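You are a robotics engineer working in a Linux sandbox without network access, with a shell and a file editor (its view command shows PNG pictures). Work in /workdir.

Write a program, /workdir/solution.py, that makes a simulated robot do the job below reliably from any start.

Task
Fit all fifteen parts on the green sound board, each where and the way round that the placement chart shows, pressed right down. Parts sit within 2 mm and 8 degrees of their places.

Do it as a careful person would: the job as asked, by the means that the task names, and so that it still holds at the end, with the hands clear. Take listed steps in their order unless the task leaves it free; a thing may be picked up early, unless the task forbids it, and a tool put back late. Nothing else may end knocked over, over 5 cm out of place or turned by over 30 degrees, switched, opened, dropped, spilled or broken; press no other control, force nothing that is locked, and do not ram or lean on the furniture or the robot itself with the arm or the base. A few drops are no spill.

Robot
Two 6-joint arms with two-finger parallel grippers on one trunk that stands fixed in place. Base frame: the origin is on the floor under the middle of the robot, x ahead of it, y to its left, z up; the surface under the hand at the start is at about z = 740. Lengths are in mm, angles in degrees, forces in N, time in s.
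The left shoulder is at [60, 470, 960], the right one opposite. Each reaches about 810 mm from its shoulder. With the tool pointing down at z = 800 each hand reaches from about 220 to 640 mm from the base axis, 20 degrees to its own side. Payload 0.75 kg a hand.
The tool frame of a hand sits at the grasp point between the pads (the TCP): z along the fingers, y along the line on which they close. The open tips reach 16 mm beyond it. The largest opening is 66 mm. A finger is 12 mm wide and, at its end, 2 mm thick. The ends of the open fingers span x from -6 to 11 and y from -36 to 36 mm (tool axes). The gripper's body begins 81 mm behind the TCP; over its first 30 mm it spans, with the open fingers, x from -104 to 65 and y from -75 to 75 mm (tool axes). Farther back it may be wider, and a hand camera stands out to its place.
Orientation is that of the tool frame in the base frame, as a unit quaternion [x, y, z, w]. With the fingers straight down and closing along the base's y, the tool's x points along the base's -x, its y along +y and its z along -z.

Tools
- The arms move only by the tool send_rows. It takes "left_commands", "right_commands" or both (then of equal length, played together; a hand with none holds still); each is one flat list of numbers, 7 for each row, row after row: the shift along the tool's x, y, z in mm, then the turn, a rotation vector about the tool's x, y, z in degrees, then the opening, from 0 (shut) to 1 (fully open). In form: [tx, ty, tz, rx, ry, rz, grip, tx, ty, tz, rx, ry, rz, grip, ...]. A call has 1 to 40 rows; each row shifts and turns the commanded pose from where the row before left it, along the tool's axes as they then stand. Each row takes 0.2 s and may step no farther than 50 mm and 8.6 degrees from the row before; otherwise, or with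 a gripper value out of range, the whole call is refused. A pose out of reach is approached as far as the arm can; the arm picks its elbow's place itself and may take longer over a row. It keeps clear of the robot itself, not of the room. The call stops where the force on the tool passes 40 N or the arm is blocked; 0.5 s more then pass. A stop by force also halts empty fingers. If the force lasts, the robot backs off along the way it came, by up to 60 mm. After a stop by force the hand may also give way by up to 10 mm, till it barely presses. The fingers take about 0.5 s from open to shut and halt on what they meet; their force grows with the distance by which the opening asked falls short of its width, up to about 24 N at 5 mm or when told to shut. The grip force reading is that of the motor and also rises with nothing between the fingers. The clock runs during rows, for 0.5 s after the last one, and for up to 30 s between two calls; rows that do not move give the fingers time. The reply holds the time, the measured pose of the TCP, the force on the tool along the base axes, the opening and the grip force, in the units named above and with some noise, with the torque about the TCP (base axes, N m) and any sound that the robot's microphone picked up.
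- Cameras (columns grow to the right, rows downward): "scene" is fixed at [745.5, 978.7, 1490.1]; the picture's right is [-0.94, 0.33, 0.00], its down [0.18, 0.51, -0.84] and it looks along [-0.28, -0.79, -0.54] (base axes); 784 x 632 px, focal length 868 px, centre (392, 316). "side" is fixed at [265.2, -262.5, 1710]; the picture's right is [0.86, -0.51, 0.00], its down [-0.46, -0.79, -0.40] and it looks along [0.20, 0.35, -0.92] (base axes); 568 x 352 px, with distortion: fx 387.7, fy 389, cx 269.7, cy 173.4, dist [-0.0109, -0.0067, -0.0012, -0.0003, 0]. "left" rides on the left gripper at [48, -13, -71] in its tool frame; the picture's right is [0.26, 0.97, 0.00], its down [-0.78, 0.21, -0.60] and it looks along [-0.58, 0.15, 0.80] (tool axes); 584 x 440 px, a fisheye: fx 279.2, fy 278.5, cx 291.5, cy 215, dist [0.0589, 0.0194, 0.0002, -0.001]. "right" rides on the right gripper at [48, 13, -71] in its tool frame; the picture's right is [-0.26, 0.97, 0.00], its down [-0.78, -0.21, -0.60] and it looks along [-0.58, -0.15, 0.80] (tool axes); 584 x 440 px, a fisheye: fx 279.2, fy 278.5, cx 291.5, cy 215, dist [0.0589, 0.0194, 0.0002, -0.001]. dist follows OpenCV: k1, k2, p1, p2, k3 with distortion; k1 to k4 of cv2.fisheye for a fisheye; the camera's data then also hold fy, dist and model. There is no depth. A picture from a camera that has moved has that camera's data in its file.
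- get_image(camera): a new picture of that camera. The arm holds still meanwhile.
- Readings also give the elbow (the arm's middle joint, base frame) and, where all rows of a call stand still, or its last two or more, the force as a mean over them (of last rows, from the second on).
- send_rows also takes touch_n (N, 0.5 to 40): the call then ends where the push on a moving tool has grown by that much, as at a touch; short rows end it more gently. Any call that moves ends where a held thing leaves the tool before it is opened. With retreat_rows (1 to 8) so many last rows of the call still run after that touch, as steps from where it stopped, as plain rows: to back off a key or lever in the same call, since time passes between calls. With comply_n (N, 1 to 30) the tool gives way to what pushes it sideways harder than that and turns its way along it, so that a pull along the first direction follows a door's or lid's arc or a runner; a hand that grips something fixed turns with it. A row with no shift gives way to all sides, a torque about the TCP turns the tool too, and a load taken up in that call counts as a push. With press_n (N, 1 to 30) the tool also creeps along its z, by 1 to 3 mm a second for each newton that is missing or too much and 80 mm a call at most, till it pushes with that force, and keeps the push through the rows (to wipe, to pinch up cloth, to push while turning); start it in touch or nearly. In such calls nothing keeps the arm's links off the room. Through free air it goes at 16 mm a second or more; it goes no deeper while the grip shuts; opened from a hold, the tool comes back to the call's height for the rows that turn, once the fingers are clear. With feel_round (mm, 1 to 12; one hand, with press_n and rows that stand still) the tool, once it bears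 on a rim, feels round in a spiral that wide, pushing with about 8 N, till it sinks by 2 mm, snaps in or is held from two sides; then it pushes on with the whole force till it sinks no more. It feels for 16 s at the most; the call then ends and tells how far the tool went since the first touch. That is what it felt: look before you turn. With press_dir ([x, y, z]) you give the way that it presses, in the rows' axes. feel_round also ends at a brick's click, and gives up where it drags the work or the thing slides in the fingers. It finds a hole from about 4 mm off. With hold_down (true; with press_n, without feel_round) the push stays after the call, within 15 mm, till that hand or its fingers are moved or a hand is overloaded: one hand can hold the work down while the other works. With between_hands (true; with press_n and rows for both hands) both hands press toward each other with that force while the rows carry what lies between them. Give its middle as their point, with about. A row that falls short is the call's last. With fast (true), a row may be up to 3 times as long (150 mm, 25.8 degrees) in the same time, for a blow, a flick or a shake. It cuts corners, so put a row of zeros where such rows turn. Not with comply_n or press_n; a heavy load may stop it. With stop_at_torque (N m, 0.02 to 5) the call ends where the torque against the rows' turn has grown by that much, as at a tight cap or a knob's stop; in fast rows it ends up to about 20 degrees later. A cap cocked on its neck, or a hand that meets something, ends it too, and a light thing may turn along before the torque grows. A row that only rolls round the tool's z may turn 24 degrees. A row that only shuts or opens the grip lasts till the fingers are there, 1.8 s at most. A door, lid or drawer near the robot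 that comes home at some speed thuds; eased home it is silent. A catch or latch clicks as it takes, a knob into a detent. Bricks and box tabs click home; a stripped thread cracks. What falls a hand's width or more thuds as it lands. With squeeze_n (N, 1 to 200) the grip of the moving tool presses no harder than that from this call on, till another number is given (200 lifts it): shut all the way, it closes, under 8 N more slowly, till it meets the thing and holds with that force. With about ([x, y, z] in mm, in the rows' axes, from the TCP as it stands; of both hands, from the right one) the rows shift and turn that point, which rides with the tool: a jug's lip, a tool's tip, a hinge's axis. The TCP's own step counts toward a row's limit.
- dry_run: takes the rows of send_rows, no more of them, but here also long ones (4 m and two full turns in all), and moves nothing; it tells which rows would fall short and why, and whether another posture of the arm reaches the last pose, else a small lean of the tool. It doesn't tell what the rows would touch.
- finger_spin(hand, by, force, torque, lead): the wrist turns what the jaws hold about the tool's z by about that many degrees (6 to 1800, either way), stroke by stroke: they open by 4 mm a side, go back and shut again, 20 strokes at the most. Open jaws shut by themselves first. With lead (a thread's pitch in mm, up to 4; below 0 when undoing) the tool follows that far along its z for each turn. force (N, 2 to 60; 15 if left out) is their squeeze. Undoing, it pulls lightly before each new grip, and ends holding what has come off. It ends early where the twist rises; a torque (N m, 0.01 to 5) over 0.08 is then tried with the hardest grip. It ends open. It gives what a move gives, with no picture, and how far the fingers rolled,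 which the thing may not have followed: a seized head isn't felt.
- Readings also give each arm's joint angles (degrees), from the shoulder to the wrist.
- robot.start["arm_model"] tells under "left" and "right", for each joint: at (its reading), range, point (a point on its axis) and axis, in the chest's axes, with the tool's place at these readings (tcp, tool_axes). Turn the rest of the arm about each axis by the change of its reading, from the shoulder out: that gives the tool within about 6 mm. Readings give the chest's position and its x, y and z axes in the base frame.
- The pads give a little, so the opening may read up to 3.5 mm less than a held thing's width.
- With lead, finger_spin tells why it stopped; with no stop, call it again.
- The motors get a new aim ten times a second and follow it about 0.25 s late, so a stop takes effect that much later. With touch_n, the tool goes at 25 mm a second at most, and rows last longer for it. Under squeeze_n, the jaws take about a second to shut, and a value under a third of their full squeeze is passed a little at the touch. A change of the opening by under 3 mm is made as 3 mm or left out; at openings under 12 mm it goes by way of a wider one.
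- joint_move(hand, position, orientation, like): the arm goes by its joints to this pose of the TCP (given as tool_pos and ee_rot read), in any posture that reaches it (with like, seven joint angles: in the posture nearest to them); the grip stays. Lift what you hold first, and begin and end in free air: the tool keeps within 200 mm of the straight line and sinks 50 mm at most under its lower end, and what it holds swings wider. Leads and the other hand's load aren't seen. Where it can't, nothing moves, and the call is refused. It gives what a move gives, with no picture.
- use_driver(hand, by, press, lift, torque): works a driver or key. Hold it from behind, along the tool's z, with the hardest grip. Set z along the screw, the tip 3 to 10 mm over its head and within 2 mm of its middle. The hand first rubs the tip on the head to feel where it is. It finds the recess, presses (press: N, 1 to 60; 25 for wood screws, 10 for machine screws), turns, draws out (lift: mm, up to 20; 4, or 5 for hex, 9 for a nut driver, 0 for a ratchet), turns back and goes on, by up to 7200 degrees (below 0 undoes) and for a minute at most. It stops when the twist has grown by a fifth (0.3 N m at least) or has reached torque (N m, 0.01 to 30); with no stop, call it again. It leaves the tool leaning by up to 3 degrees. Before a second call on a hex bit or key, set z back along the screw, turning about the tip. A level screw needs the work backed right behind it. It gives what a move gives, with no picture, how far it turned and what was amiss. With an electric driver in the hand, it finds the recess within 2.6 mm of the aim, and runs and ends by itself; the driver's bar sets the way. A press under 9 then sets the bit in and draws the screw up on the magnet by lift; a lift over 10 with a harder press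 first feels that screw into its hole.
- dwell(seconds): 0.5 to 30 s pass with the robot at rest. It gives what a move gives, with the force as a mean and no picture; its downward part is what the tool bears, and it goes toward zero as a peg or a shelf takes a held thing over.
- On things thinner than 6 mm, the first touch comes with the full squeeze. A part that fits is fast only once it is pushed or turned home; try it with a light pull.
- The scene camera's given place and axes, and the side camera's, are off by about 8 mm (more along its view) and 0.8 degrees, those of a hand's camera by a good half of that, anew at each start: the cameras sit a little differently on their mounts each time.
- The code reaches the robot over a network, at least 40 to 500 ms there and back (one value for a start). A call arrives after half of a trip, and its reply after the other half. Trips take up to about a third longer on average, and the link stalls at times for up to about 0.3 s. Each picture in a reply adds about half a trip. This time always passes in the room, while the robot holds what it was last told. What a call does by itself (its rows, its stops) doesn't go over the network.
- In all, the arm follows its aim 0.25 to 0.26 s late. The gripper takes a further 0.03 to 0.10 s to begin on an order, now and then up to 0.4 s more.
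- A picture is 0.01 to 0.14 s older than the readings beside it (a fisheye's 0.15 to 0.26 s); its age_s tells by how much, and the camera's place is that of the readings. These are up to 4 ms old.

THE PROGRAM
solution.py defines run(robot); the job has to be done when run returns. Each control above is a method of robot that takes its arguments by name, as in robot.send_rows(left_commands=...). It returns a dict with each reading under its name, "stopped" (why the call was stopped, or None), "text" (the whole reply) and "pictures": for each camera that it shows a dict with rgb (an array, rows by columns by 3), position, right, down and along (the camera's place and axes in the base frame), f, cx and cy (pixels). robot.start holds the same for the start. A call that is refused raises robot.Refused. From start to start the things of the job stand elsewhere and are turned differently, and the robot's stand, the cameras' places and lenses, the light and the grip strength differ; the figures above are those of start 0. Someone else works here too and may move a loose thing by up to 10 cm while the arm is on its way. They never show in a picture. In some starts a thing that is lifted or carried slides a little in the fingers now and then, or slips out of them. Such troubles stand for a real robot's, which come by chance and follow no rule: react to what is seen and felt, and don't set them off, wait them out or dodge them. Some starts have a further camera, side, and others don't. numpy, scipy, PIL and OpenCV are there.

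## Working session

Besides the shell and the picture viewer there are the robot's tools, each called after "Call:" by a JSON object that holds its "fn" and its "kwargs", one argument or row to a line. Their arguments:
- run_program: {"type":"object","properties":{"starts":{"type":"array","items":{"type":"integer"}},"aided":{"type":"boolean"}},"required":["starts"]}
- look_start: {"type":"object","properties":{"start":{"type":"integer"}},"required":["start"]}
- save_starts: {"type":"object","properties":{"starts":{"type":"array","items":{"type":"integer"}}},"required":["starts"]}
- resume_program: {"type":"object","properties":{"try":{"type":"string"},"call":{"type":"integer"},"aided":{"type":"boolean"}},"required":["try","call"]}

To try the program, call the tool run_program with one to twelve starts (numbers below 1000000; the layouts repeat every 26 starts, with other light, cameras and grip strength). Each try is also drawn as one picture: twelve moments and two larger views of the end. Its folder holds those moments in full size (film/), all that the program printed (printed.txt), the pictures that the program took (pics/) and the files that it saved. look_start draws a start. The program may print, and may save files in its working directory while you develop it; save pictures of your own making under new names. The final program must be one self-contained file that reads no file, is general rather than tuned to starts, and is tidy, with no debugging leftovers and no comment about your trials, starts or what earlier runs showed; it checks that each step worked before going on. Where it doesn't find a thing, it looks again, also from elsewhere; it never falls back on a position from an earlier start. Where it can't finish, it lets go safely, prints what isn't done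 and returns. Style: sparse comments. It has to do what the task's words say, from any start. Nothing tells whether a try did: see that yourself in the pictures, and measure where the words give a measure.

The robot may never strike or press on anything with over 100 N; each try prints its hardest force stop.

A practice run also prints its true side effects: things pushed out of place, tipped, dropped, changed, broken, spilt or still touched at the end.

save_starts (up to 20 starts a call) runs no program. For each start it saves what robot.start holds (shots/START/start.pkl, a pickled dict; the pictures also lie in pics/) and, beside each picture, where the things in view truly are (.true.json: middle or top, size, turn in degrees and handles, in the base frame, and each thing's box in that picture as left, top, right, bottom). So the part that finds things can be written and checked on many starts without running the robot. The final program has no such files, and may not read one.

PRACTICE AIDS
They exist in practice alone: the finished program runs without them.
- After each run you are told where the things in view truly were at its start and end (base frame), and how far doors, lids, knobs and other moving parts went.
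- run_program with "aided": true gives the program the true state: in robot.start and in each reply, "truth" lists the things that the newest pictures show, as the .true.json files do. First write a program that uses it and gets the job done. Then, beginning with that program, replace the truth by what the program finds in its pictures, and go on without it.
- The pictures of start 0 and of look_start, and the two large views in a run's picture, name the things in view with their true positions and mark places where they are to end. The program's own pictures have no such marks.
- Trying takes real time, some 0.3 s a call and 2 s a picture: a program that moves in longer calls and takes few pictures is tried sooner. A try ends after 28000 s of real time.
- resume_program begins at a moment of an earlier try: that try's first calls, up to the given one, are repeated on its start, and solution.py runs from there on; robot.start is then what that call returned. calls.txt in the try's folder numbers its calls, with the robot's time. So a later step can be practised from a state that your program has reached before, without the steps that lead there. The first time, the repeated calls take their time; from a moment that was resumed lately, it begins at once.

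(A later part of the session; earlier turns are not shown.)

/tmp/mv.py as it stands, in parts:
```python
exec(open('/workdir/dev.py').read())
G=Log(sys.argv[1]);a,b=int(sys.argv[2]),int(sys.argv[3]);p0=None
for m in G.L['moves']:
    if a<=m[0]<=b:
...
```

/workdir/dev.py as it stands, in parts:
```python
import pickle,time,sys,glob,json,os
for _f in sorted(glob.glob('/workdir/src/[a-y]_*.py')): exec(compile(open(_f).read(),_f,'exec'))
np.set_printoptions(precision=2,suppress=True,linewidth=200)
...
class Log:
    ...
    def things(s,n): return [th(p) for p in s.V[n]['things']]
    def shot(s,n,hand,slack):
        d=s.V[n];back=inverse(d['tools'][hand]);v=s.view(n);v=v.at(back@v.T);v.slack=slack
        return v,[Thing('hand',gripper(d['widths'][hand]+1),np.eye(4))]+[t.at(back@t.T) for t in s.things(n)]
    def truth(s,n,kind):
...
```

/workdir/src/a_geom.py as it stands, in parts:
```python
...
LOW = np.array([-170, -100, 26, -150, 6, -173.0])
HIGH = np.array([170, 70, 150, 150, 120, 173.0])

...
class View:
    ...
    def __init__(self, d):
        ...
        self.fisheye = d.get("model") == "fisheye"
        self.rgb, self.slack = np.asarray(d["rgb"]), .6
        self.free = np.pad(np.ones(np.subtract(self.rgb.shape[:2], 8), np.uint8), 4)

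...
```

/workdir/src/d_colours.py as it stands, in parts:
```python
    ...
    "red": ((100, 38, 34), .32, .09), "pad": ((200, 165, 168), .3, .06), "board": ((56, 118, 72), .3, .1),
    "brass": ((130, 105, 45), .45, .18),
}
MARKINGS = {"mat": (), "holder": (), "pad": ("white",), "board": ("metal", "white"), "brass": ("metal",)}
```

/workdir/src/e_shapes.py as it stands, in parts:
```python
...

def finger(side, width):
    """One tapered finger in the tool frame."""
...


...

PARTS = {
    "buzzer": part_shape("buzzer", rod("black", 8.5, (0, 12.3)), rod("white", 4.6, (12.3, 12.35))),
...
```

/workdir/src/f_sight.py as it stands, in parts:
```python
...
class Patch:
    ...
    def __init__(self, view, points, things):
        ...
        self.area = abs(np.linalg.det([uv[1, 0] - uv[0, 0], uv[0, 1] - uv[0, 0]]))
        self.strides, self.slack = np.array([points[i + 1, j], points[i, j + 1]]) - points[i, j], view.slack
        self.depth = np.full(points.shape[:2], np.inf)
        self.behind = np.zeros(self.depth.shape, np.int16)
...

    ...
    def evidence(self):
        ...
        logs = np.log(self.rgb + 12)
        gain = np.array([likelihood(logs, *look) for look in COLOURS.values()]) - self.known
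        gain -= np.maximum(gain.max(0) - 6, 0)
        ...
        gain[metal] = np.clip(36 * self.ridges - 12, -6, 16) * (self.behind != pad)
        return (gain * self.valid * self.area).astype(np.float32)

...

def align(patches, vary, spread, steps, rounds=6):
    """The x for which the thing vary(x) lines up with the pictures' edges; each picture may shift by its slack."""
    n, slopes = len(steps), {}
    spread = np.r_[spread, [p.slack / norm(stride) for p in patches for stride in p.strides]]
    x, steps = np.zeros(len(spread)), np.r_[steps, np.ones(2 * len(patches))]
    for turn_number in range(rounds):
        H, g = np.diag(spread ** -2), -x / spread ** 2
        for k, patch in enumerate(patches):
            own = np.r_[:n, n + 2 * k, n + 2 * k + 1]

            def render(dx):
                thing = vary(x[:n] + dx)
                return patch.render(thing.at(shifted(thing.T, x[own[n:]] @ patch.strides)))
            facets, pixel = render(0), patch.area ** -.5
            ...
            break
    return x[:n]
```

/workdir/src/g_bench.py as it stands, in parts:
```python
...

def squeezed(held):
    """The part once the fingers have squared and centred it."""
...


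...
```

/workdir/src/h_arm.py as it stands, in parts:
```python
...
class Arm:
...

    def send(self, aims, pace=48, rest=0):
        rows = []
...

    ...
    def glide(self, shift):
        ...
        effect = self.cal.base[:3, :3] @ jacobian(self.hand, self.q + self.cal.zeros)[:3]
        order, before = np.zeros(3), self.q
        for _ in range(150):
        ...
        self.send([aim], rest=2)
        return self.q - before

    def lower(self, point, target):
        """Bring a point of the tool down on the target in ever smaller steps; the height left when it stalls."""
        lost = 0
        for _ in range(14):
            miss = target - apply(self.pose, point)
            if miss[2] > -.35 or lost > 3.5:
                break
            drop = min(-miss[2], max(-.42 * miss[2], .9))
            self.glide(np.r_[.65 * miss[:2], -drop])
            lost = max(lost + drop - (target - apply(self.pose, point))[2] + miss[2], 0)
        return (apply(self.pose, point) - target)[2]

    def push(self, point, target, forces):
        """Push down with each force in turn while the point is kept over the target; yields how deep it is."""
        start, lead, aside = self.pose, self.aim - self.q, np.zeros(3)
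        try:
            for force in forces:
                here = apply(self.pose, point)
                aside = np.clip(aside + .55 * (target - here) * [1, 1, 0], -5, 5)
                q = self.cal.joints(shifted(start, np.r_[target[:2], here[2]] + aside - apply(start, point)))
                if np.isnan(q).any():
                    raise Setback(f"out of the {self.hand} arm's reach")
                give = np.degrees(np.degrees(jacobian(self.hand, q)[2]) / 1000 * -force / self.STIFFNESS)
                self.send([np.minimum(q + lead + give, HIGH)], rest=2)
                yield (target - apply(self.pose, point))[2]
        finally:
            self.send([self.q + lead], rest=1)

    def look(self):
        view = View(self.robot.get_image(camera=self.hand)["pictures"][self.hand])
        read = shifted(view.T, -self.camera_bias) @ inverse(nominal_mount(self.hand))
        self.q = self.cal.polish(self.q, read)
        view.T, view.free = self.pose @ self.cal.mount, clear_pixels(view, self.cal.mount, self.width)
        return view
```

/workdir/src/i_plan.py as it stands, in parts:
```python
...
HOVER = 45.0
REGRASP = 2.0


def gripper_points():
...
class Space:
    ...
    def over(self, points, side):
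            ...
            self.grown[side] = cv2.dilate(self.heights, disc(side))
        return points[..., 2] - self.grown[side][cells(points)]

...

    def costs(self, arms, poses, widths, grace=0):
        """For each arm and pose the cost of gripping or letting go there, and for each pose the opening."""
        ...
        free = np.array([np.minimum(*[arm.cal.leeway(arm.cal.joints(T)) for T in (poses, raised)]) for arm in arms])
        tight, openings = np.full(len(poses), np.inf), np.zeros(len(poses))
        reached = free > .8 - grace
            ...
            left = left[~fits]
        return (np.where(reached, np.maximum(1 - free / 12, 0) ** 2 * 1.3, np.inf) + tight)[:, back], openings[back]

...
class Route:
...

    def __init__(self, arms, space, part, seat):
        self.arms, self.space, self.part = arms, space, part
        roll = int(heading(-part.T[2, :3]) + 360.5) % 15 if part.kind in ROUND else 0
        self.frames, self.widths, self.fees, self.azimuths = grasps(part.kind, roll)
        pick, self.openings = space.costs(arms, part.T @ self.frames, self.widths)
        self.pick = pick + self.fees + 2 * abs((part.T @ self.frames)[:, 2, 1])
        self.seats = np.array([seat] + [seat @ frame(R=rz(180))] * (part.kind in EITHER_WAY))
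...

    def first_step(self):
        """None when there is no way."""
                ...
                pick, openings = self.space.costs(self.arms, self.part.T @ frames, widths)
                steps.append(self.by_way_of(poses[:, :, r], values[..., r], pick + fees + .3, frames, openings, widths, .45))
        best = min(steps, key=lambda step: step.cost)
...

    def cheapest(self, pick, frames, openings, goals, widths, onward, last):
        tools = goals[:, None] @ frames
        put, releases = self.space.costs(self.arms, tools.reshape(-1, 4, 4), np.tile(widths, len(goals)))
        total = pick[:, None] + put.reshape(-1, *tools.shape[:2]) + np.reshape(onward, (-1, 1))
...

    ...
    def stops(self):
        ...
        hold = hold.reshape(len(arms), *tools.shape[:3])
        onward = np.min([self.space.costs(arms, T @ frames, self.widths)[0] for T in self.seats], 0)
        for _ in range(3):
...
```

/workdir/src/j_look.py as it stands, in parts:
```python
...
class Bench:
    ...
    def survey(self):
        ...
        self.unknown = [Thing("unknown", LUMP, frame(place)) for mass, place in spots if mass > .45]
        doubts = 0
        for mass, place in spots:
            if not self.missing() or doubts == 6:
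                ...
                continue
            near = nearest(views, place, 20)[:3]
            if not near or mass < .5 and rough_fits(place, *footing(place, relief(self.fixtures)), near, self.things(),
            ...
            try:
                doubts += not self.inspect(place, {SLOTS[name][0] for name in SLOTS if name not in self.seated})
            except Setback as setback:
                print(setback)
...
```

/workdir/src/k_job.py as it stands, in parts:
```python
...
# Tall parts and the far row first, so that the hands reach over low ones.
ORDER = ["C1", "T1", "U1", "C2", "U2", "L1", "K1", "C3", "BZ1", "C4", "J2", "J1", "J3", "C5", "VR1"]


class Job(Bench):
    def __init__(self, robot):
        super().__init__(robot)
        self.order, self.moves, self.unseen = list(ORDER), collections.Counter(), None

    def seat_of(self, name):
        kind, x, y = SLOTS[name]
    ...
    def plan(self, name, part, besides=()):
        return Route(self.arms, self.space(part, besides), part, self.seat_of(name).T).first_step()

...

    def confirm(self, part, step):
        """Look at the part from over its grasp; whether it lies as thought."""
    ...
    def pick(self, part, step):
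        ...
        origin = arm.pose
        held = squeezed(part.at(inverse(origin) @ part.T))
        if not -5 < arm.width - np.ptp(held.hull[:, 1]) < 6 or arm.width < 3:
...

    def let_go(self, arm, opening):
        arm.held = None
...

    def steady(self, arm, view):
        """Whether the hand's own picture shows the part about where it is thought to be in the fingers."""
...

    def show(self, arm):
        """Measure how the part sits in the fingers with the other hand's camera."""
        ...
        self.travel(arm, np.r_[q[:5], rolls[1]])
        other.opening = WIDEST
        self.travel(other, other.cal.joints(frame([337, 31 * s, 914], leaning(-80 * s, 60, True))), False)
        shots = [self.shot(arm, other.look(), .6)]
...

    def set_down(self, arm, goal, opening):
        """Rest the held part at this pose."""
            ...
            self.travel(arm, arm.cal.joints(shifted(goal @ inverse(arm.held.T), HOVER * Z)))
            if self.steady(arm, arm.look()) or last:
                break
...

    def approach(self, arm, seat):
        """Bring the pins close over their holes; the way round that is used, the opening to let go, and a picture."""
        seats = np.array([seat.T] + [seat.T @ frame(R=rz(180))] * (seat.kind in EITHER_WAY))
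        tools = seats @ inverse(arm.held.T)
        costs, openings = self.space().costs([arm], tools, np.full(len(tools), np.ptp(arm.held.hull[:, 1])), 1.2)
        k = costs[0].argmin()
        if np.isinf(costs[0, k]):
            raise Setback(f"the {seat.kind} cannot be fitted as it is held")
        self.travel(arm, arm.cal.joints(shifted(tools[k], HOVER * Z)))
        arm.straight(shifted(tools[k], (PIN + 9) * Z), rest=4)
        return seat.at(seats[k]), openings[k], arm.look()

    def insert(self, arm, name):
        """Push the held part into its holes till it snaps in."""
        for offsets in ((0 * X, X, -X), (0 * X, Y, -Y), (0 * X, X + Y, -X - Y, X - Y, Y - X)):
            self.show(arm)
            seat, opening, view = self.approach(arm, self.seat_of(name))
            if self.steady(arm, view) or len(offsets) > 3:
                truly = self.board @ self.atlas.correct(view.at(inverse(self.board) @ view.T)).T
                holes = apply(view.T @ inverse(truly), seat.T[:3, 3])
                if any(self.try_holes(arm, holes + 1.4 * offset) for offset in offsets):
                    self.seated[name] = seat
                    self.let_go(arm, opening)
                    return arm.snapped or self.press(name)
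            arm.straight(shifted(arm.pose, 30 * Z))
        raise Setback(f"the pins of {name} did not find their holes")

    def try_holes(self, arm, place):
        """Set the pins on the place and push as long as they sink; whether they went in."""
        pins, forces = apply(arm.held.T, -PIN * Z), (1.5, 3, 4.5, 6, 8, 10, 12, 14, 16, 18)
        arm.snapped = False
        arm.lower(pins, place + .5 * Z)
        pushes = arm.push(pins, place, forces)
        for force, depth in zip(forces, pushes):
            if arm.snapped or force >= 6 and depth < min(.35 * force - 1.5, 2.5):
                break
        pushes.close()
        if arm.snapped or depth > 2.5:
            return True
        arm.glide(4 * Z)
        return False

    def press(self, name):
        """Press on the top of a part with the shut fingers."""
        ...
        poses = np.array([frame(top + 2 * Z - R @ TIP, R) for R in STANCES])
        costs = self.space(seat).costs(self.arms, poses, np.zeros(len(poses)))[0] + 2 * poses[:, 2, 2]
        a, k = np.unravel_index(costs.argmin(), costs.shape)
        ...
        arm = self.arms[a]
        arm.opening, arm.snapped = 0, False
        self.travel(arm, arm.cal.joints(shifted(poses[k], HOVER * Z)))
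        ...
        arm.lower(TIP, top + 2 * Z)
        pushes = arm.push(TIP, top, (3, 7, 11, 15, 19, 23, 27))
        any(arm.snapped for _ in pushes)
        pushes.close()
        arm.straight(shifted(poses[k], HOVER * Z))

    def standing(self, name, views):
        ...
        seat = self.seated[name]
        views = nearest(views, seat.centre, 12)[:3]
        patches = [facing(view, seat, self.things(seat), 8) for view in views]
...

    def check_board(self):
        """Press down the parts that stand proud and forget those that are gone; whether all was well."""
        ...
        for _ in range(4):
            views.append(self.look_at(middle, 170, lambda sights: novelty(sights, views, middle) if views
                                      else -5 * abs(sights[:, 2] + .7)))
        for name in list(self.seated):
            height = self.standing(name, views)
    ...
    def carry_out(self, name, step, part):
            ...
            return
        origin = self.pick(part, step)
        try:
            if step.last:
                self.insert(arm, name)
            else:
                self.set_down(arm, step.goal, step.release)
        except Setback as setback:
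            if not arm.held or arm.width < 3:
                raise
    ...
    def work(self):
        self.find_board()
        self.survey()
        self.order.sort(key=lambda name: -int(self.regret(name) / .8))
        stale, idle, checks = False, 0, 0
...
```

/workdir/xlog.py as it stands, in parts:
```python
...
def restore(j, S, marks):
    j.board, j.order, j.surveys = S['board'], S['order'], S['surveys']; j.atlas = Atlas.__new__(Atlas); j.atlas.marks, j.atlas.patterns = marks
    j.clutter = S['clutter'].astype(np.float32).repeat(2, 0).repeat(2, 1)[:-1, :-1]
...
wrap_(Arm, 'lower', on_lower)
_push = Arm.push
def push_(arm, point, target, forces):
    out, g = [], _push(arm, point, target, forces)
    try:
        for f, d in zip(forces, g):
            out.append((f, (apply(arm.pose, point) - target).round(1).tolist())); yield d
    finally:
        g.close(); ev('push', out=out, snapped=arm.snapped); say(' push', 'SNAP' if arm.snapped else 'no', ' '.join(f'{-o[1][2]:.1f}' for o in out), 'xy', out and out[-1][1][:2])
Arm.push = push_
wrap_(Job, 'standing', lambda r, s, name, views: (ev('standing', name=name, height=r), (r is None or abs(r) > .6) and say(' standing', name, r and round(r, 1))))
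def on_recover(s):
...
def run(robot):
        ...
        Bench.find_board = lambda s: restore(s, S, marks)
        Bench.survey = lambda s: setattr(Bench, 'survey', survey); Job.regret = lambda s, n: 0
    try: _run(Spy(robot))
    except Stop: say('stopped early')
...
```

```bash
cd /workdir && mkdir -p old/c6 && cp src/* old/c6/ && cat > /tmp/ed.py <<'E'
def sub(f, a, b, n=1):
    p='/workdir/'+(f if '/' in f or f in ('xlog.py','dev.py','fake.py') else 'src/'+f); s=open(p).read()
    assert s.count(a)>=1 and (n==0 or s.count(a)==n), (f, a[:60], s.count(a))
    open(p,'w').write(s.replace(a,b))
def between(f, start, end, new):
    p='/workdir/'+(f if f in ('xlog.py','dev.py','fake.py') else 'src/'+f); s=open(p).read()
    i=s.index(start); j=s.index(end,i+1) if end else len(s)
    open(p,'w').write(s[:i]+new+s[j:])
E
cat > /tmp/e1.py <<'E'
exec(open('/tmp/ed.py').read())
sub('a_geom.py','HIGH = np.array([170, 70, 150','HIGH = np.array([170, 69, 150')
sub('a_geom.py','self.rgb, self.slack = np.asarray(d["rgb"]), .6','self.rgb, self.slack, self.drift = np.asarray(d["rgb"]), .6, np.zeros((3, 3))')
sub('d_colours.py','    "brass": ((130, 105, 45), .45, .18),','    "brass": ((130, 105, 45), .45, .18), "hand": ((60, 61, 59), .7, .05),')
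sub('d_colours.py','"brass": ("metal",)}','"brass": ("metal",)}\nSHEEN = {"grey": "metal", "black": "holder"}')
s=open('/workdir/src/e_shapes.py').read();i=s.index('def finger');j=s.index('PARTS = {')
open('/workdir/src/e_shapes.py','w').write(s[:i]+s[i:j].replace('"black"','"hand"')+s[j:])
sub('f_sight.py','''        self.strides, self.slack = np.array([points[i + 1, j], points[i, j + 1]]) - points[i, j], view.slack
''','''        self.strides, self.view = np.array([points[i + 1, j], points[i, j + 1]]) - points[i, j], view
''')
between('f_sight.py','        gain = np.array([likelihood(logs','        return (gain * self.valid','''        fits = {name: likelihood(logs, *look) for name, look in COLOURS.items()}
        gain = np.array([np.maximum(fits[name], fits[SHEEN.get(name, name)] - .7) for name in COLOURS]) - self.known
        gain -= np.maximum(gain.max(0) - 6, 0)
        gain = np.maximum(gain, -5)
        metal, pad = map(list(COLOURS).index, ("metal", "pad"))
        gain[metal] = np.clip(36 * self.ridges - 12, -6, 16) * (self.behind != pad)
''')
between('f_sight.py','def align(','        for k, patch in enumerate(patches):','''def align(patches, vary, spread, steps, rounds=6):
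    """The x for which the thing vary(x) lines up with the pictures' edges.

    Each picture may shift by its own slack and by a drift that all share; each patch keeps its shift.
    """
    n, slopes = len(steps), {}
    drift = np.vstack([np.zeros((n, 3))] + [np.linalg.pinv(p.strides).T @ p.view.drift for p in patches])
    spread = np.r_[spread, [p.view.slack / norm(stride) for p in patches for stride in p.strides]]
    prior = np.linalg.inv(np.diag(spread ** 2) + drift @ drift.T)
    x, steps = np.zeros(len(spread)), np.r_[steps, np.ones(2 * len(patches))]
    for turn_number in range(rounds):
        H, g = prior.copy(), -prior @ x
''')
sub('f_sight.py','''            break
    return x[:n]''','''            break
    for patch, shift in zip(patches, x[n:].reshape(-1, 2)):
        patch.shift = shift @ patch.strides
    return x[:n]''')
between('g_bench.py','def squeezed(',None,'''def squeezed(held, width):
    """The part once the fingers have squared and centred it; they may have passed its pins by."""
    closing = held.T[1, :3]
    normal = np.round(closing / abs(closing).max() * .5001)
    if held.kind in ROUND and not normal[2]:
        normal = np.r_[closing[:2], 0] / norm(closing[:2])
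    held = held.moved(np.r_[0, 0, 0, np.degrees(np.cross(held.T[:3, :3] @ normal, Y))])
    across = min(held.hull[:, 1], held.hull[held.shape.hull[:, 2] > -1, 1], key=lambda y: abs(np.ptp(y) - width - 1))
    return held.moved([0, -(across.max() + across.min()) / 2, 0, 0, 0, 0]), np.ptp(across)


def slipped(held, x):
    return held.turned(rz(x[3] * (held.kind in ROUND))).moved([x[0], x[4], x[1], x[5], x[2], x[6]])


def align_held(held, shots):
    """The part lined up with the shots, and patches of them that are put right."""
    patches = [facing(view, held, things, 5) for view, things in shots]
    x = align(patches, lambda x: slipped(held, x), [2, 2, 5, 10, .25, .7, .7], [.4, .4, 2, 4, .4, 2, 2], 8)
    held = slipped(held, x)
    return held, [facing(view.at(shifted(view.T, -p.shift)), held, things, 5) for (view, things), p in zip(shots, patches)]


def fit_held(held, shots):
    """The part as these views, each with the things round it, show it in the fingers."""
    coarse = [facing(view, held, things, 12, 1.6) for view, things in shots]
    found = climb(lambda x: slipped(held, np.r_[x, 0, 0, 0]), coarse, [2.5, 2.5, 10, 8], 7)
    apart = norm(gap(found.T, held.T) / [1, 1, 1, 4, 4, 4]) > 2
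    fits = [align_held(start, shots) for start in [held, found][:1 + apart]]
    scores = np.array([rate(patches, [fit])[0] for fit, patches in fits])
    held, patches = fits[int(scores[-1] > scores[0] + .06 * abs(scores[0]))]
    alike = [t for t in look_alikes(held) if abs(np.ptp(t.hull[:, 1]) - np.ptp(held.hull[:, 1])) < 2.5]
    bonus = [250 * same_pose(t, held) + 60 * np.allclose(t.T, held.T) for t in alike]
    best = alike[(rate(patches, alike) + bonus).argmax()]
    return held if np.allclose(best.T, held.T) else align_held(best, shots)[0]


def sidestep(held, view, things):
    """How far the hand's own camera shows the part to have slid, across its line of sight."""
    way = np.cross(Y, held.centre - view.T[:3, 3])
    ways = np.array([way / norm(way), Y])
    coarse = [facing(view, held, things, 10, 1.6)]
    found = climb(lambda x: held.at(shifted(held.T, x * ways[0])), coarse, [3], 4)
    if norm(found.centre - held.centre) < 2 or np.diff(rate(coarse, [held, found])) < .1 * abs(rate(coarse, [held])):
        found = held
    x = align([facing(view, found, things, 5)], lambda x: found.at(shifted(found.T, x @ ways)), [1.5, .15], [.3, .3], 8)
    return found.centre - held.centre + x @ ways
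''')
between('h_arm.py','    def lower(','    def look(','''    def lower(self, point, target):
        """Bring a point of the tool down on the target in ever smaller steps; the height left when it stalls."""
        lost, waits = 0, 0
        out = (target - shoulder(self.hand)) * [1, 1, 0]
        out /= norm(out)
        for _ in range(20):
            miss = target - apply(self.pose, point)
            if miss[2] > -.45 or lost > 4:
                break
            drop, side = max(-.42 * miss[2], .9), .65 * miss * [1, 1, 0] + .08 * out
            if miss[2] > -3.2 and norm(miss[:2]) > .6 and waits < 5:
                drop, waits = 0, waits + 1
            # The shoulder has much play, so a step inward must also sink for it not to reverse.
            drop = min(max(drop, -1.7 * side @ out), -miss[2])
            self.glide(side + out * max(-side @ out - drop / 1.7, 0) - drop * Z)
            lost = max(lost + drop - (target - apply(self.pose, point))[2] + miss[2], 0)
        return (apply(self.pose, point) - target)[2]

    def push(self, point, target, forces, enough=lambda force, depths: False):
        """Push down with each force in turn, the point kept over the target, till a snap is heard; how deep it got."""
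        start, lead, aside, depths = self.pose, self.aim - self.q, np.zeros(3), []
        self.snapped = False
        for force in forces:
            here = apply(self.pose, point)
            aside += .5 * (target - here) * [1, 1, 0]
            aside /= max(norm(aside) / 2.5, 1)
            q = self.cal.joints(shifted(start, np.r_[target[:2], here[2]] + aside - apply(start, point)))
            if np.isnan(q).any():
                break
            give = np.degrees(np.degrees(jacobian(self.hand, q)[2]) / 1000 * -force / self.STIFFNESS)
            self.send([np.minimum(q + lead + give, HIGH + 1)], rest=2)
            depths.append((target - apply(self.pose, point))[2])
            if self.snapped or enough(force, depths):
                break
        self.send([self.q + lead], rest=1)
        return max(depths, default=0)

''')
sub('h_arm.py','    def send(self','    def send(self') 
sub('h_arm.py','        return self.q - before\n','')
sub('h_arm.py','order, before = np.zeros(3), self.q','order = np.zeros(3)')
sub('i_plan.py','        return points[..., 2] - self.grown[side][cells(points)]','        return points[..., 2] - np.where(points[..., 0] < PLATFORM[0], PLATFORM[1], self.grown[side][cells(points)])')
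sub('i_plan.py','REGRASP = 2.0\n','REGRASP = 2.0\nPLATFORM = (175, 835)\n')
between('i_plan.py','    def costs(','        tight, openings','''    def costs(self, arms, poses, widths, pushing=False, grace=0):
        """For each arm and pose the cost of gripping or letting go there, and for each pose the opening."""
        keys = np.round(np.c_[poses[:, :3, 1:3].reshape(-1, 6) * 40, poses[:, :3, 3] * 2, widths] + .123)
        _, first, back = np.unique(keys @ np.sqrt(np.arange(2, 12) + np.pi), return_index=True, return_inverse=True)
        poses, widths, raised = poses[first], widths[first], poses[first]
        raised[:, 2, 3] += HOVER
        qs = np.array([[arm.cal.joints(T) for T in (poses, raised)] for arm in arms])
        free = np.array([arm.cal.leeway(q).min(0) for arm, q in zip(arms, qs)])
        # A push needs shoulder travel in hand.
        strain = np.maximum(1 - free / 12, 0) ** 2 * 1.3 + pushing * np.fmax(qs[:, 0, :, 1] - HIGH[1] + 3, 0)
''')
sub('i_plan.py','np.maximum(1 - free / 12, 0) ** 2 * 1.3, np.inf) + tight)','strain, np.inf) + tight)')
sub('i_plan.py','np.tile(widths, len(goals)))','np.tile(widths, len(goals)), last)')
sub('i_plan.py','self.space.costs(arms, T @ frames, self.widths)[0]','self.space.costs(arms, T @ frames, self.widths, True)[0]')
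sub('i_plan.py','''    def __init__(self, arms, space, part, seat):
        self.arms, self.space, self.part = arms, space, part
''','''    def __init__(self, arms, space, part, seat, failed=()):
        self.arms, self.space, self.part, self.failed = arms, space, part, failed
''')
sub('i_plan.py','''        self.pick = pick + self.fees + 2 * abs((part.T @ self.frames)[:, 2, 1])''','''        self.pick = pick + self.fees + 2 * abs((part.T @ self.frames)[:, 2, 1]) + self.doubt(self.frames)''')
sub('i_plan.py','''    def first_step(self):''','''    def doubt(self, frames):
        """The cost of resembling grasps that did not work."""
        return sum(1.2 * (((self.part.T @ frames)[:, :3, :3] * T[:3, :3]).sum((1, 2)) > 2.9) for T in self.failed)

    def first_step(self):''')
sub('i_plan.py','''                steps.append(self.by_way_of(poses[:, :, r], values[..., r], pick + fees + .3, frames, openings, widths, .45))''','''                pick += fees + .3 + self.doubt(frames)
                steps.append(self.by_way_of(poses[:, :, r], values[..., r], pick, frames, openings, widths, .45))''')
between('j_look.py','        doubts = 0\n','            near = nearest(views, place, 20)','''        empty = []
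        for mass, place in spots:
            if not self.missing() or len(empty) == 6:
                break
            if (any(norm((place - t.centre)[:2]) < 16 for t in self.loose + list(self.seated.values()))
                    or any(norm(place - other) < 28 for other in empty)):
                continue
''')
sub('j_look.py','''                doubts += not self.inspect(place, {SLOTS[name][0] for name in SLOTS if name not in self.seated})
''','''                if not self.inspect(place, {SLOTS[name][0] for name in SLOTS if name not in self.seated}):
                    empty.append(place)
''')
f='k_job.py'
sub(f,'''        self.order, self.moves, self.unseen = list(ORDER), collections.Counter(), None
''','''        self.order, self.moves, self.unseen = list(ORDER), collections.Counter(), None
        self.failed = collections.defaultdict(list)
''')
sub(f,'part, self.seat_of(name).T).first_step()','part, self.seat_of(name).T, self.failed[name]).first_step()')
sub(f,'''"C5", "VR1"]
''','''"C5", "VR1"]
AIMS = 1.3 * np.array([0 * X, X, -X, 0 * X, Y, -Y, X + Y, -X - Y, X - Y, Y - X])
''')
between(f,'    def shot(','    def confirm(','''    def shot(self, arm, viewer):
        """A picture by the viewer's camera, and the things round it, in the frame of the arm's tool."""
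        view, back = viewer.look(), inverse(arm.pose)
        view = view.at(back @ view.T)
        view.slack, view.drift = (.02, view.drift) if viewer is arm else (.3, 1.5 * back[:3, :3])
        return view, [Thing("hand", gripper(arm.width + 1), np.eye(4))] + [t.at(back @ t.T) for t in self.things()]

''')
between(f,'        held = squeezed(','    def let_go(','''        held, width = squeezed(part.at(inverse(origin) @ part.T), arm.width)
        if not -5 < arm.width - width < 6 or arm.width < 3:
            arm.grip(step.opening)
            raise Setback(f"the fingers missed the {part.kind}")
        arm.held = held
        arm.straight(shifted(origin, HOVER * Z))
        short = (origin - arm.pose)[2, 3] + HOVER
        if short > 25:
            arm.straight(shifted(arm.pose, -short * Z))
            self.let_go(arm, step.opening)
            raise Setback(f"the {part.kind} is stuck")
        self.loose.remove(part)
        return origin

''')
between(f,'    def steady(','    def show(','''    def strayed(self, arm):
        """How far the hand's own picture shows the part to have slid in the fingers; and the picture."""
        view, things = self.shot(arm, arm)
        if arm.width < 3:
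            raise Setback(f"the {arm.held.kind} slipped out")
        off = sidestep(arm.held, view, things)
        arm.held = arm.held.at(shifted(arm.held.T, off))
        return norm(off), view.at(arm.pose @ view.T)

''')
between(f,'        other.opening = WIDEST\n        self.travel(other, other.cal','    def set_down(','''        shots = [self.shot(arm, arm)]
        if arm.width < 3:
            raise Setback(f"the {arm.held.kind} slipped out")
        other.opening = WIDEST
        self.travel(other, other.cal.joints(frame([337, 31 * s, 914], leaning(-80 * s, 60, True))), False)
        shots.append(self.shot(arm, other))
        arm.follow([np.r_[q[:5], rolls[0]]], rest=4)
        shots.append(self.shot(arm, other))
        self.travel(other, other.REST, False)
        arm.held = fit_held(squeezed(arm.held, arm.width)[0], shots)

''')
sub(f,'if self.steady(arm, arm.look()) or last:','if self.strayed(arm)[0] < 2.2 or last:')
between(f,'    def approach(','    def press(','''    def approach(self, arm, seat):
        """Bring the pins close over their holes; the way round that is used and the opening to let go."""
        seats = np.array([seat.T] + [seat.T @ frame(R=rz(180))] * (seat.kind in EITHER_WAY))
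        tools, widths = seats @ inverse(arm.held.T), np.full(len(seats), np.ptp(arm.held.hull[:, 1]))
        costs, openings = self.space().costs([arm], frame(2 * Z) @ tools, widths, True, 1.2)
        k = costs[0].argmin()
        if np.isinf(costs[0, k]):
            raise Setback(f"the {seat.kind} cannot be fitted as it is held")
        self.travel(arm, arm.cal.joints(shifted(tools[k], HOVER * Z)))
        arm.straight(shifted(tools[k], (PIN + 9) * Z), rest=4)
        return seat.at(seats[k]), openings[k]

    def insert(self, arm, name):
        """Push the held part into its holes till it snaps in."""
        aims, tries = list(AIMS), 0
        for _ in range(16):
            if not tries:
                self.show(arm)
            seat, opening = self.approach(arm, self.seat_of(name))
            off, view = self.strayed(arm)
            if off < (.9 if tries else 2):
                truly = self.board @ self.atlas.correct(view.at(inverse(self.board) @ view.T)).T
                if self.try_holes(arm, apply(view.T @ inverse(truly), seat.T[:3, 3]) + aims.pop(0)):
                    self.seated[name] = seat
                    self.let_go(arm, opening)
                    return arm.snapped or self.press(name)
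                tries = (tries + 1) % 3
            else:
                tries = 0
            arm.straight(shifted(arm.pose, 36 * Z))
            if not aims:
                break
        raise Setback(f"the pins of {name} did not find their holes")

    def try_holes(self, arm, place):
        """Set the pins on the place and push as long as they may be sinking; whether they went in."""
        def blank(force, depths):
            sunk = depths[-1] - depths[0]
            return force >= 9 and depths[-1] < .2 and sunk < .4 or force >= 17 and sunk < 2
        pins = apply(arm.held.T, -PIN * Z)
        if arm.lower(pins, place + .5 * Z) > 3:
            return False
        return arm.push(pins, place, (1.5, 3.5, 6, 9, 11, 13, 15, 17, 19, 21), blank) > 3.5 or arm.snapped

''')
sub(f,'np.zeros(len(poses)))[0] + 2','np.zeros(len(poses)), True)[0] + 2')
sub(f,'arm.opening, arm.snapped = 0, False','arm.opening = 0')
between(f,'        pushes = arm.push(TIP','        arm.straight(shifted(poses[k], HOVER','''        arm.push(TIP, top, (3, 7, 11, 15, 19, 23, 27))
''')
between(f,'        views = nearest(views, seat.centre, 12)[:3]','    def check_board(','''        views, holes = nearest(views, seat.centre, 12)[:3], apply(inverse(self.board) @ seat.T, pin_places(seat.kind))
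        bare = [match_marks(view.at(inverse(self.board) @ view.T), holes, [hole_pattern(.15)] * 2, .15, .8, .7)[0]
                for view in views]
        if sum(map(len, bare)) >= 3:
            return None
        patches = [facing(view, seat, self.things(seat), 8) for view in views]
        part = climb(lambda x: seat.moved([0, 0, abs(x[0]), 0, 0, 0]), patches, [3], 3)
        rise = align(patches, lambda x: part.moved([0, 0, x[0], 0, 0, 0]), [2], [.4])[0]
        return part.T[2, 3] + rise - BOARD_TOP

''')
sub(f,'''            views.append(self.look_at(middle, 170, lambda sights: novelty(sights, views, middle) if views
                                      else -5 * abs(sights[:, 2] + .7)))
''','''            view = self.look_at(middle, 170, lambda sights: novelty(sights, views, middle) if views
                                else -5 * abs(sights[:, 2] + .7))
            views.append(view.at(self.board @ self.atlas.correct(view.at(inverse(self.board) @ view.T)).T))
            views[-1].slack = .2
''')
sub(f,'''        origin = self.pick(part, step)
        try:
            if step.last:''','''        self.failed[name].append(part.T @ step.grasp)
        origin = self.pick(part, step)
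        try:
            if step.last:''')
sub(f,'''                self.set_down(arm, step.goal, step.release)
''','''                self.set_down(arm, step.goal, step.release)
            self.failed[name].clear()
''')
sub(f,'''        self.survey()
        self.order.sort''','''        while self.missing() and self.surveys < 2:
            self.survey()
        self.order.sort''')
# dev wrapper
between('xlog.py','_push = Arm.push','wrap_(Job, \'standing\'','''_push = Arm.push
def push_(arm, point, target, forces, enough=lambda f, d: False):
    out = []
    def spy(f, d): out.append((apply(arm.pose, point) - target).round(1).tolist()); return enough(f, d)
    q2 = arm.q[1]; r = _push(arm, point, target, forces, spy); ev('push', out=out, snapped=arm.snapped)
    say(' push', 'SNAP' if arm.snapped else 'no', ' '.join(f'{-o[2]:.1f}' for o in out), f'> {r:.1f} xy', out and out[-1][:2], f'q2 {q2:.0f}'); return r
Arm.push = push_
''')
sub('xlog.py',"Bench.survey = lambda s: setattr(Bench, 'survey', survey); Job.regret = lambda s, n: 0","Job.regret = lambda s, n: 0")
sub('xlog.py',"S['order'], S['surveys']","S['order'], max(S['surveys'], 2)")
sub('xlog.py',"    try: _run(Spy(robot))","    if CFG.get('first'): Job.regret = lambda s, n: 9 * (len(CFG['first']) - CFG['first'].index(n)) if n in CFG['first'] else 0\n    try: _run(Spy(robot))")
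sub('dev.py',"v.slack=slack\n","v.slack,v.drift=(.02,v.drift) if d['hand']==hand else (.3,1.5*back[:3,:3])\n")
E
python /tmp/e1.py && export OMP_NUM_THREADS=1 && cat > t_hold2.py <<'E'
exec(open('/workdir/dev.py').read())
# refit logged shows; old logs: use the following own view as the third shot
ims=[]
for run in sys.argv[1].split(','):
    G=Log(run);H=list(G.holds());last=None
    for k,(e,ns,hand) in enumerate(H):
        if e['shots']==1: continue
        pk=[x for x in G.E if x['what']=='picked' and x['n']<e['n']][-1]
        if pk is last: continue
        last=pk;own=[h[1] for h in H[k+1:k+2] if h[0]['shots']==1 and h[0]['n']-e['n']<6]
        if e['shots']==2: ns=(own[0] if own else [])+ns
        shots=[G.shot(n,hand,0) for n in ns];held=th(pk['held']);t=time.time();r=fit_held(held,shots)
        print(run,e['n'],held.kind,len(ns),np.r_[r.centre-held.centre,gap(r.T,held.T)[3:]].round(1),'own',own and sidestep(r,*G.shot(own[0][0],hand,0)).round(1),f'{time.time()-t:.0f}s')
E
python t_hold2.py 026_start2,026_start22,026_start6,026_start1
```

```text
026_start2 167 buzzer 3 [-1.5 -0.5  3.  -0.4 -1.6  1.2] own [0.  0.1 0. ] 4s
026_start2 252 transformer 3 [-1.9  0.3  0.8  0.6  0.7 -1.6] own [-0.1 -0.1 -0.1] 3s
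026_start2 421 transformer 2 [ 1.6  0.4 -2.5  0.8 -1.6 -0.2] own [] 3s
026_start2 448 transformer 2 [ 1.   0.6 -2.3  0.7 -1.5  0. ] own [] 3s
026_start22 213 choke 3 [-0.7  0.1 -0.   0.3 -0.6 -2.3] own [-0.   0.1 -0. ] 3s
026_start22 279 transformer 3 [-0.7 -0.5 -0.4 -1.2  1.1  0.2] own [-0.   0.1 -0. ] 3s
026_start22 314 transformer 3 [ 0.4 -0.1 -1.8 -1.1  0.4 -0.2] own [-0.  0. -0.] 3s
026_start6 187 transformer 3 [ 0.4  0.4 -2.6 -1.7 -0.1 -0.1] own [-0. -0. -0.] 5s
026_start6 235 transformer 3 [ 0.1  0.3 -1.8 -1.9 -0.3  0.2] own [0. 0. 0.] 3s
026_start6 276 transformer 3 [ 0.1  0.3 -2.2 -1.6 -1.  -0. ] own [0. 0. 0.] 3s
026_start6 314 transformer 3 [-0.4  0.4 -1.8 -1.8 -0.9  0.2] own [ 0. -0.  0.] 3s
026_start1 295 volume 2 [-0.8 -0.1 -1.7 -1.3  2.   0.8] own [] 1s
026_start1 327 volume 3 [-0.2  0.  -1.8  0.8  1.2  0.2] own [-0.2 -0.  -0.1] 2s
026_start1 361 transformer 2 [ 0.9 -0.3 -2.8  1.  -1.4  0.2] own [] 3s
026_start1 387 transformer 2 [ 0.3 -0.2 -2.   0.9 -1.6  0.4] own [] 2s
```

```bash
cd /workdir && export OMP_NUM_THREADS=1 && python - <<'E'
s=open('t_hold2.py').read()
s=s[:s.index("        print(run")]+'''        n=own[0][0] if own else None;tr=n and G.truth(n,held.kind);tr=tr and min([apply(inverse(G.V[n]['tools'][hand]),p) for p,t in tr],key=norm)
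        print(run,e['n'],held.kind,len(ns),np.r_[r.centre-held.centre,gap(r.T,held.T)[3:]].round(1),'true shift',(tr-held.centre).round(1) if n and len(tr) else '')
'''
open('t_hold2.py','w').write(s)
E
python t_hold2.py 026_start2,026_start22,026_start6,026_start1 | grep -v 'shift $'
```

```text
026_start2 167 buzzer 3 [-1.5 -0.5  3.  -0.4 -1.6  1.2] true shift [-0.1 -1.4  1.9]
026_start2 252 transformer 3 [-1.9  0.3  0.8  0.6  0.7 -1.6] true shift [-2.6  0.2  1.6]
026_start22 213 choke 3 [-0.7  0.1 -0.   0.3 -0.6 -2.3] true shift [-0.6 -0.   0.3]
026_start22 279 transformer 3 [-0.7 -0.5 -0.4 -1.2  1.1  0.2] true shift [-1.2 -0.5 -0.8]
026_start22 314 transformer 3 [ 0.4 -0.1 -1.8 -1.1  0.4 -0.2] true shift [ 0.2 -1.2 -1.5]
026_start6 187 transformer 3 [ 0.4  0.4 -2.6 -1.7 -0.1 -0.1] true shift [-0.1  0.4 -1.1]
026_start6 235 transformer 3 [ 0.1  0.3 -1.8 -1.9 -0.3  0.2] true shift [-0.3 -0.2 -0.9]
026_start6 276 transformer 3 [ 0.1  0.3 -2.2 -1.6 -1.  -0. ] true shift [-0.1  0.  -1.5]
026_start6 314 transformer 3 [-0.4  0.4 -1.8 -1.8 -0.9  0.2] true shift [-0.6 -0.3 -0.5]
026_start1 327 volume 3 [-0.2  0.  -1.8  0.8  1.2  0.2] true shift [-0.8 -0.2 -1.2]
```

```bash
cd /workdir && export OMP_NUM_THREADS=1 && cat /tmp/b.py | head -30; wc fake.py; grep -n "steady\|squeezed\|push\|shot" fake.py; head -c 900 t_plan.py
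```

```text
import sys;sys.argv=['x'];__name__='x';exec(open('/workdir/fake.py').read())
robot=Fake(2,{2:'slide',4:'drop'});j=Job(robot);j.board=robot.B;j.fixtures=robot.fixed[:3];j.loose=[p.at(p.T) for p in robot.parts];j.clutter=layout(2)[3]
j.atlas=Atlas.__new__(Atlas);j.atlas.marks,j.atlas.patterns=pickle.load(open('/workdir/runs/024_start2/log.pkl','rb'))['marks']
j.find_board=lambda:0;j.regret=lambda n:0;sv=j.survey;j.survey=lambda:setattr(j,'survey',sv);j.order=['C1','T1','J2']
j.work();print(j.seated.keys())
  79  249 5847 fake.py
14:        s.B,s.fixed,s.parts,_=layout(n);s.start=pickle.load(open(f'/workdir/shots/{n}/start.pkl','rb'));s.events=dict(events)
45:                    if w<1 and norm(t.centre-TIP)<14 and abs(part.T[2,3]-754)+abs(part.T[2,2]-1)>.5: t=squeezed(t);s.held[h]=[part,t.T];s.w[h]=np.ptp(t.hull[:,1])-1;s.picks+=1
exec(open('/workdir/dev.py').read())
class FA:
    def __init__(s,h): s.hand=h;s.cal=Calibration(h)
arms=[FA('left'),FA('right')]
ORDER=sys.argv[1].split(',')
def layout(s):
    b=np.r_[BOARDS[s],754.];B=frame(b)
    fixed=[Thing('holder',HOLDER,B)]+[Thing('pad',PAD,frame([b[0],b[1]+d,740])) for d in (190,-190)]
    H=relief(fixed);parts=[]
    for t in truths(s):
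        if t['name'] not in KIND: continue
        k=KIND[t['name']];p=np.array(t['centre']);sh=PARTS[k]
        if t['tilt']<45: R=rz(t['yaw']+90);T=frame(p-R@sh.middle,R)
        else:
            roll=90 if k in ROUND or k=='jack' else 180 if k in('terminal','amplifier') else 0
            hd=t['yaw']+(180 if roll==90 else -90)
            if t['tilt']>108:
                hd=max((hd,hd+180),key=lambda a:H[cells(p-rz(a)@X*11)]);R=rz(hd)@ry(t['tilt']-90)@lying(k,roll);T=frame(p-R@sh.middle,R)
            else:
               
```

```bash
cd /workdir && export OMP_NUM_THREADS=1 && sed -i 's/t=squeezed(t);/t=squeezed(t,np.ptp(t.hull[:,1])-1)[0];/' fake.py && sed -i "s/j.survey=lambda:setattr(j,'survey',sv)/j.surveys=2/" /tmp/b.py && cp /tmp/b.py t_fake.py && (timeout 280 python t_fake.py 2>&1 | tail -15); tail -c 1300 t_plan.py
```

```text
the right arm stopped: lost
inspect (array([328.,  60., 746.]), ('transformer', np.float64(0.6))) 9s sim 244 calls 108 pics 22
survey ({}, 0) 19s sim 244 calls 108 pics 22
carry_out ('T1', 'left', np.float64(2.5), False) 1s sim 282 calls 128 pics 24
   [fake] snap transformer [ 38.3 -34.1  -0.7] 0 2.7
carry_out ('T1', 'right', np.float64(0.5), True) 5s sim 349 calls 156 pics 29
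carry_out ('J2', 'left', np.float64(6.5), False) 1s sim 388 calls 177 pics 31
carry_out ('J2', 'left', np.float64(4.5), False) 1s sim 425 calls 197 pics 33
carry_out ('J2', 'right', np.float64(2.4), False) 1s sim 469 calls 218 pics 35
   [fake] snap terminal [-48.6  35.2  -0.3] 0 2.1
carry_out ('J2', 'left', np.float64(0.2), True) 5s sim 532 calls 245 pics 40
survey ({}, 3) 11s sim 569 calls 255 pics 48
survey ({}, 0) 9s sim 601 calls 265 pics 56
check_board True 6s sim 623 calls 270 pics 60
dict_keys(['C1', 'T1', 'J2'])
p.maximum(O,relief(fixed+[q for q in parts if q is not p]+list(extra)))),p,seats[name].T)
    def regret(name):
        r=0
        for p in parts:
            if p.kind==SLOTS[name][0]:
                a,b=pl(p,name),pl(p,name,[t for n,t in seats.items() if n!=name])
                if a: r=max(r,min(b.cost-a.cost,6) if b else 6)
        return r
    todo.sort(key=lambda n:-int(regret(n)/.8));t1=time.time()
    while todo:
        for name in todo:
            opts=[(st,p) for p in parts if p.kind==SLOTS[name][0] for st in [pl(p,name)] if st]
            if opts: break
        else: break
        st,p=min(opts,key=lambda o:o[0].cost);txt=f'{name}:{st.cost:.1f}'
        for n in range(6):
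            T=p.T@st.grasp;txt+=st.arm.hand[0] if abs(st.grasp[2,1])<.01 and abs(T[2,1])<.02 else st.arm.hand[0].upper();steps+=1;p.T=st.goal
            if st.last: break
            st=pl(p,name)
            if not st: txt+='!!';break
        parts.remove(p);fixed.append(p);todo.remove(name)
        if n>0 and (txt!=txt[:3]+txt[3:].lower() or n>2 or not st) or st.cost>1.2: out.append(txt)
    print(s,'LEFT' if todo else 'ok',[(n,[(p.centre-B[:3,3]).round().tolist() for p in parts if p.kind==SLOTS[n][0]]) for n in todo] or '',steps,f'{t1-t0:.0f}+{time.time()-t1:.0f}s',' '.join(out),flush=True)
```

```bash
cd /workdir && cat > /tmp/e2.py <<'E'
exec(open('/tmp/ed.py').read())
sub('xlog.py',"Job.regret = lambda s, n: 9 * (len(CFG['first']) - CFG['first'].index(n)) if n in CFG['first'] else 0","Job.regret = lambda s, n: 99 * any(p.kind == SLOTS[n][0] != 'voice module' and p.T[2, 2] > .9 for p in s.loose) + (9 * (len(CFG['first']) - CFG['first'].index(n)) if n in CFG['first'] else 0)")
E
python /tmp/e2.py && cp /tmp/ed.py ed.py && cp /tmp/mv.py t_mv.py && python build.py "dict(steps=40,setbacks=7,verbose=1,minutes=48,first=['U2','U1','J2','J1','C3'])" && (nohup sh -c 'for i in $(seq 60); do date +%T; top -bn1 | sed -n "7,16p" | awk "{print \$9,\$12}" | tr "\n" " "; echo; sleep 60; done' > /tmp/top.txt 2>&1 &)
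```

```text
(no output)
```

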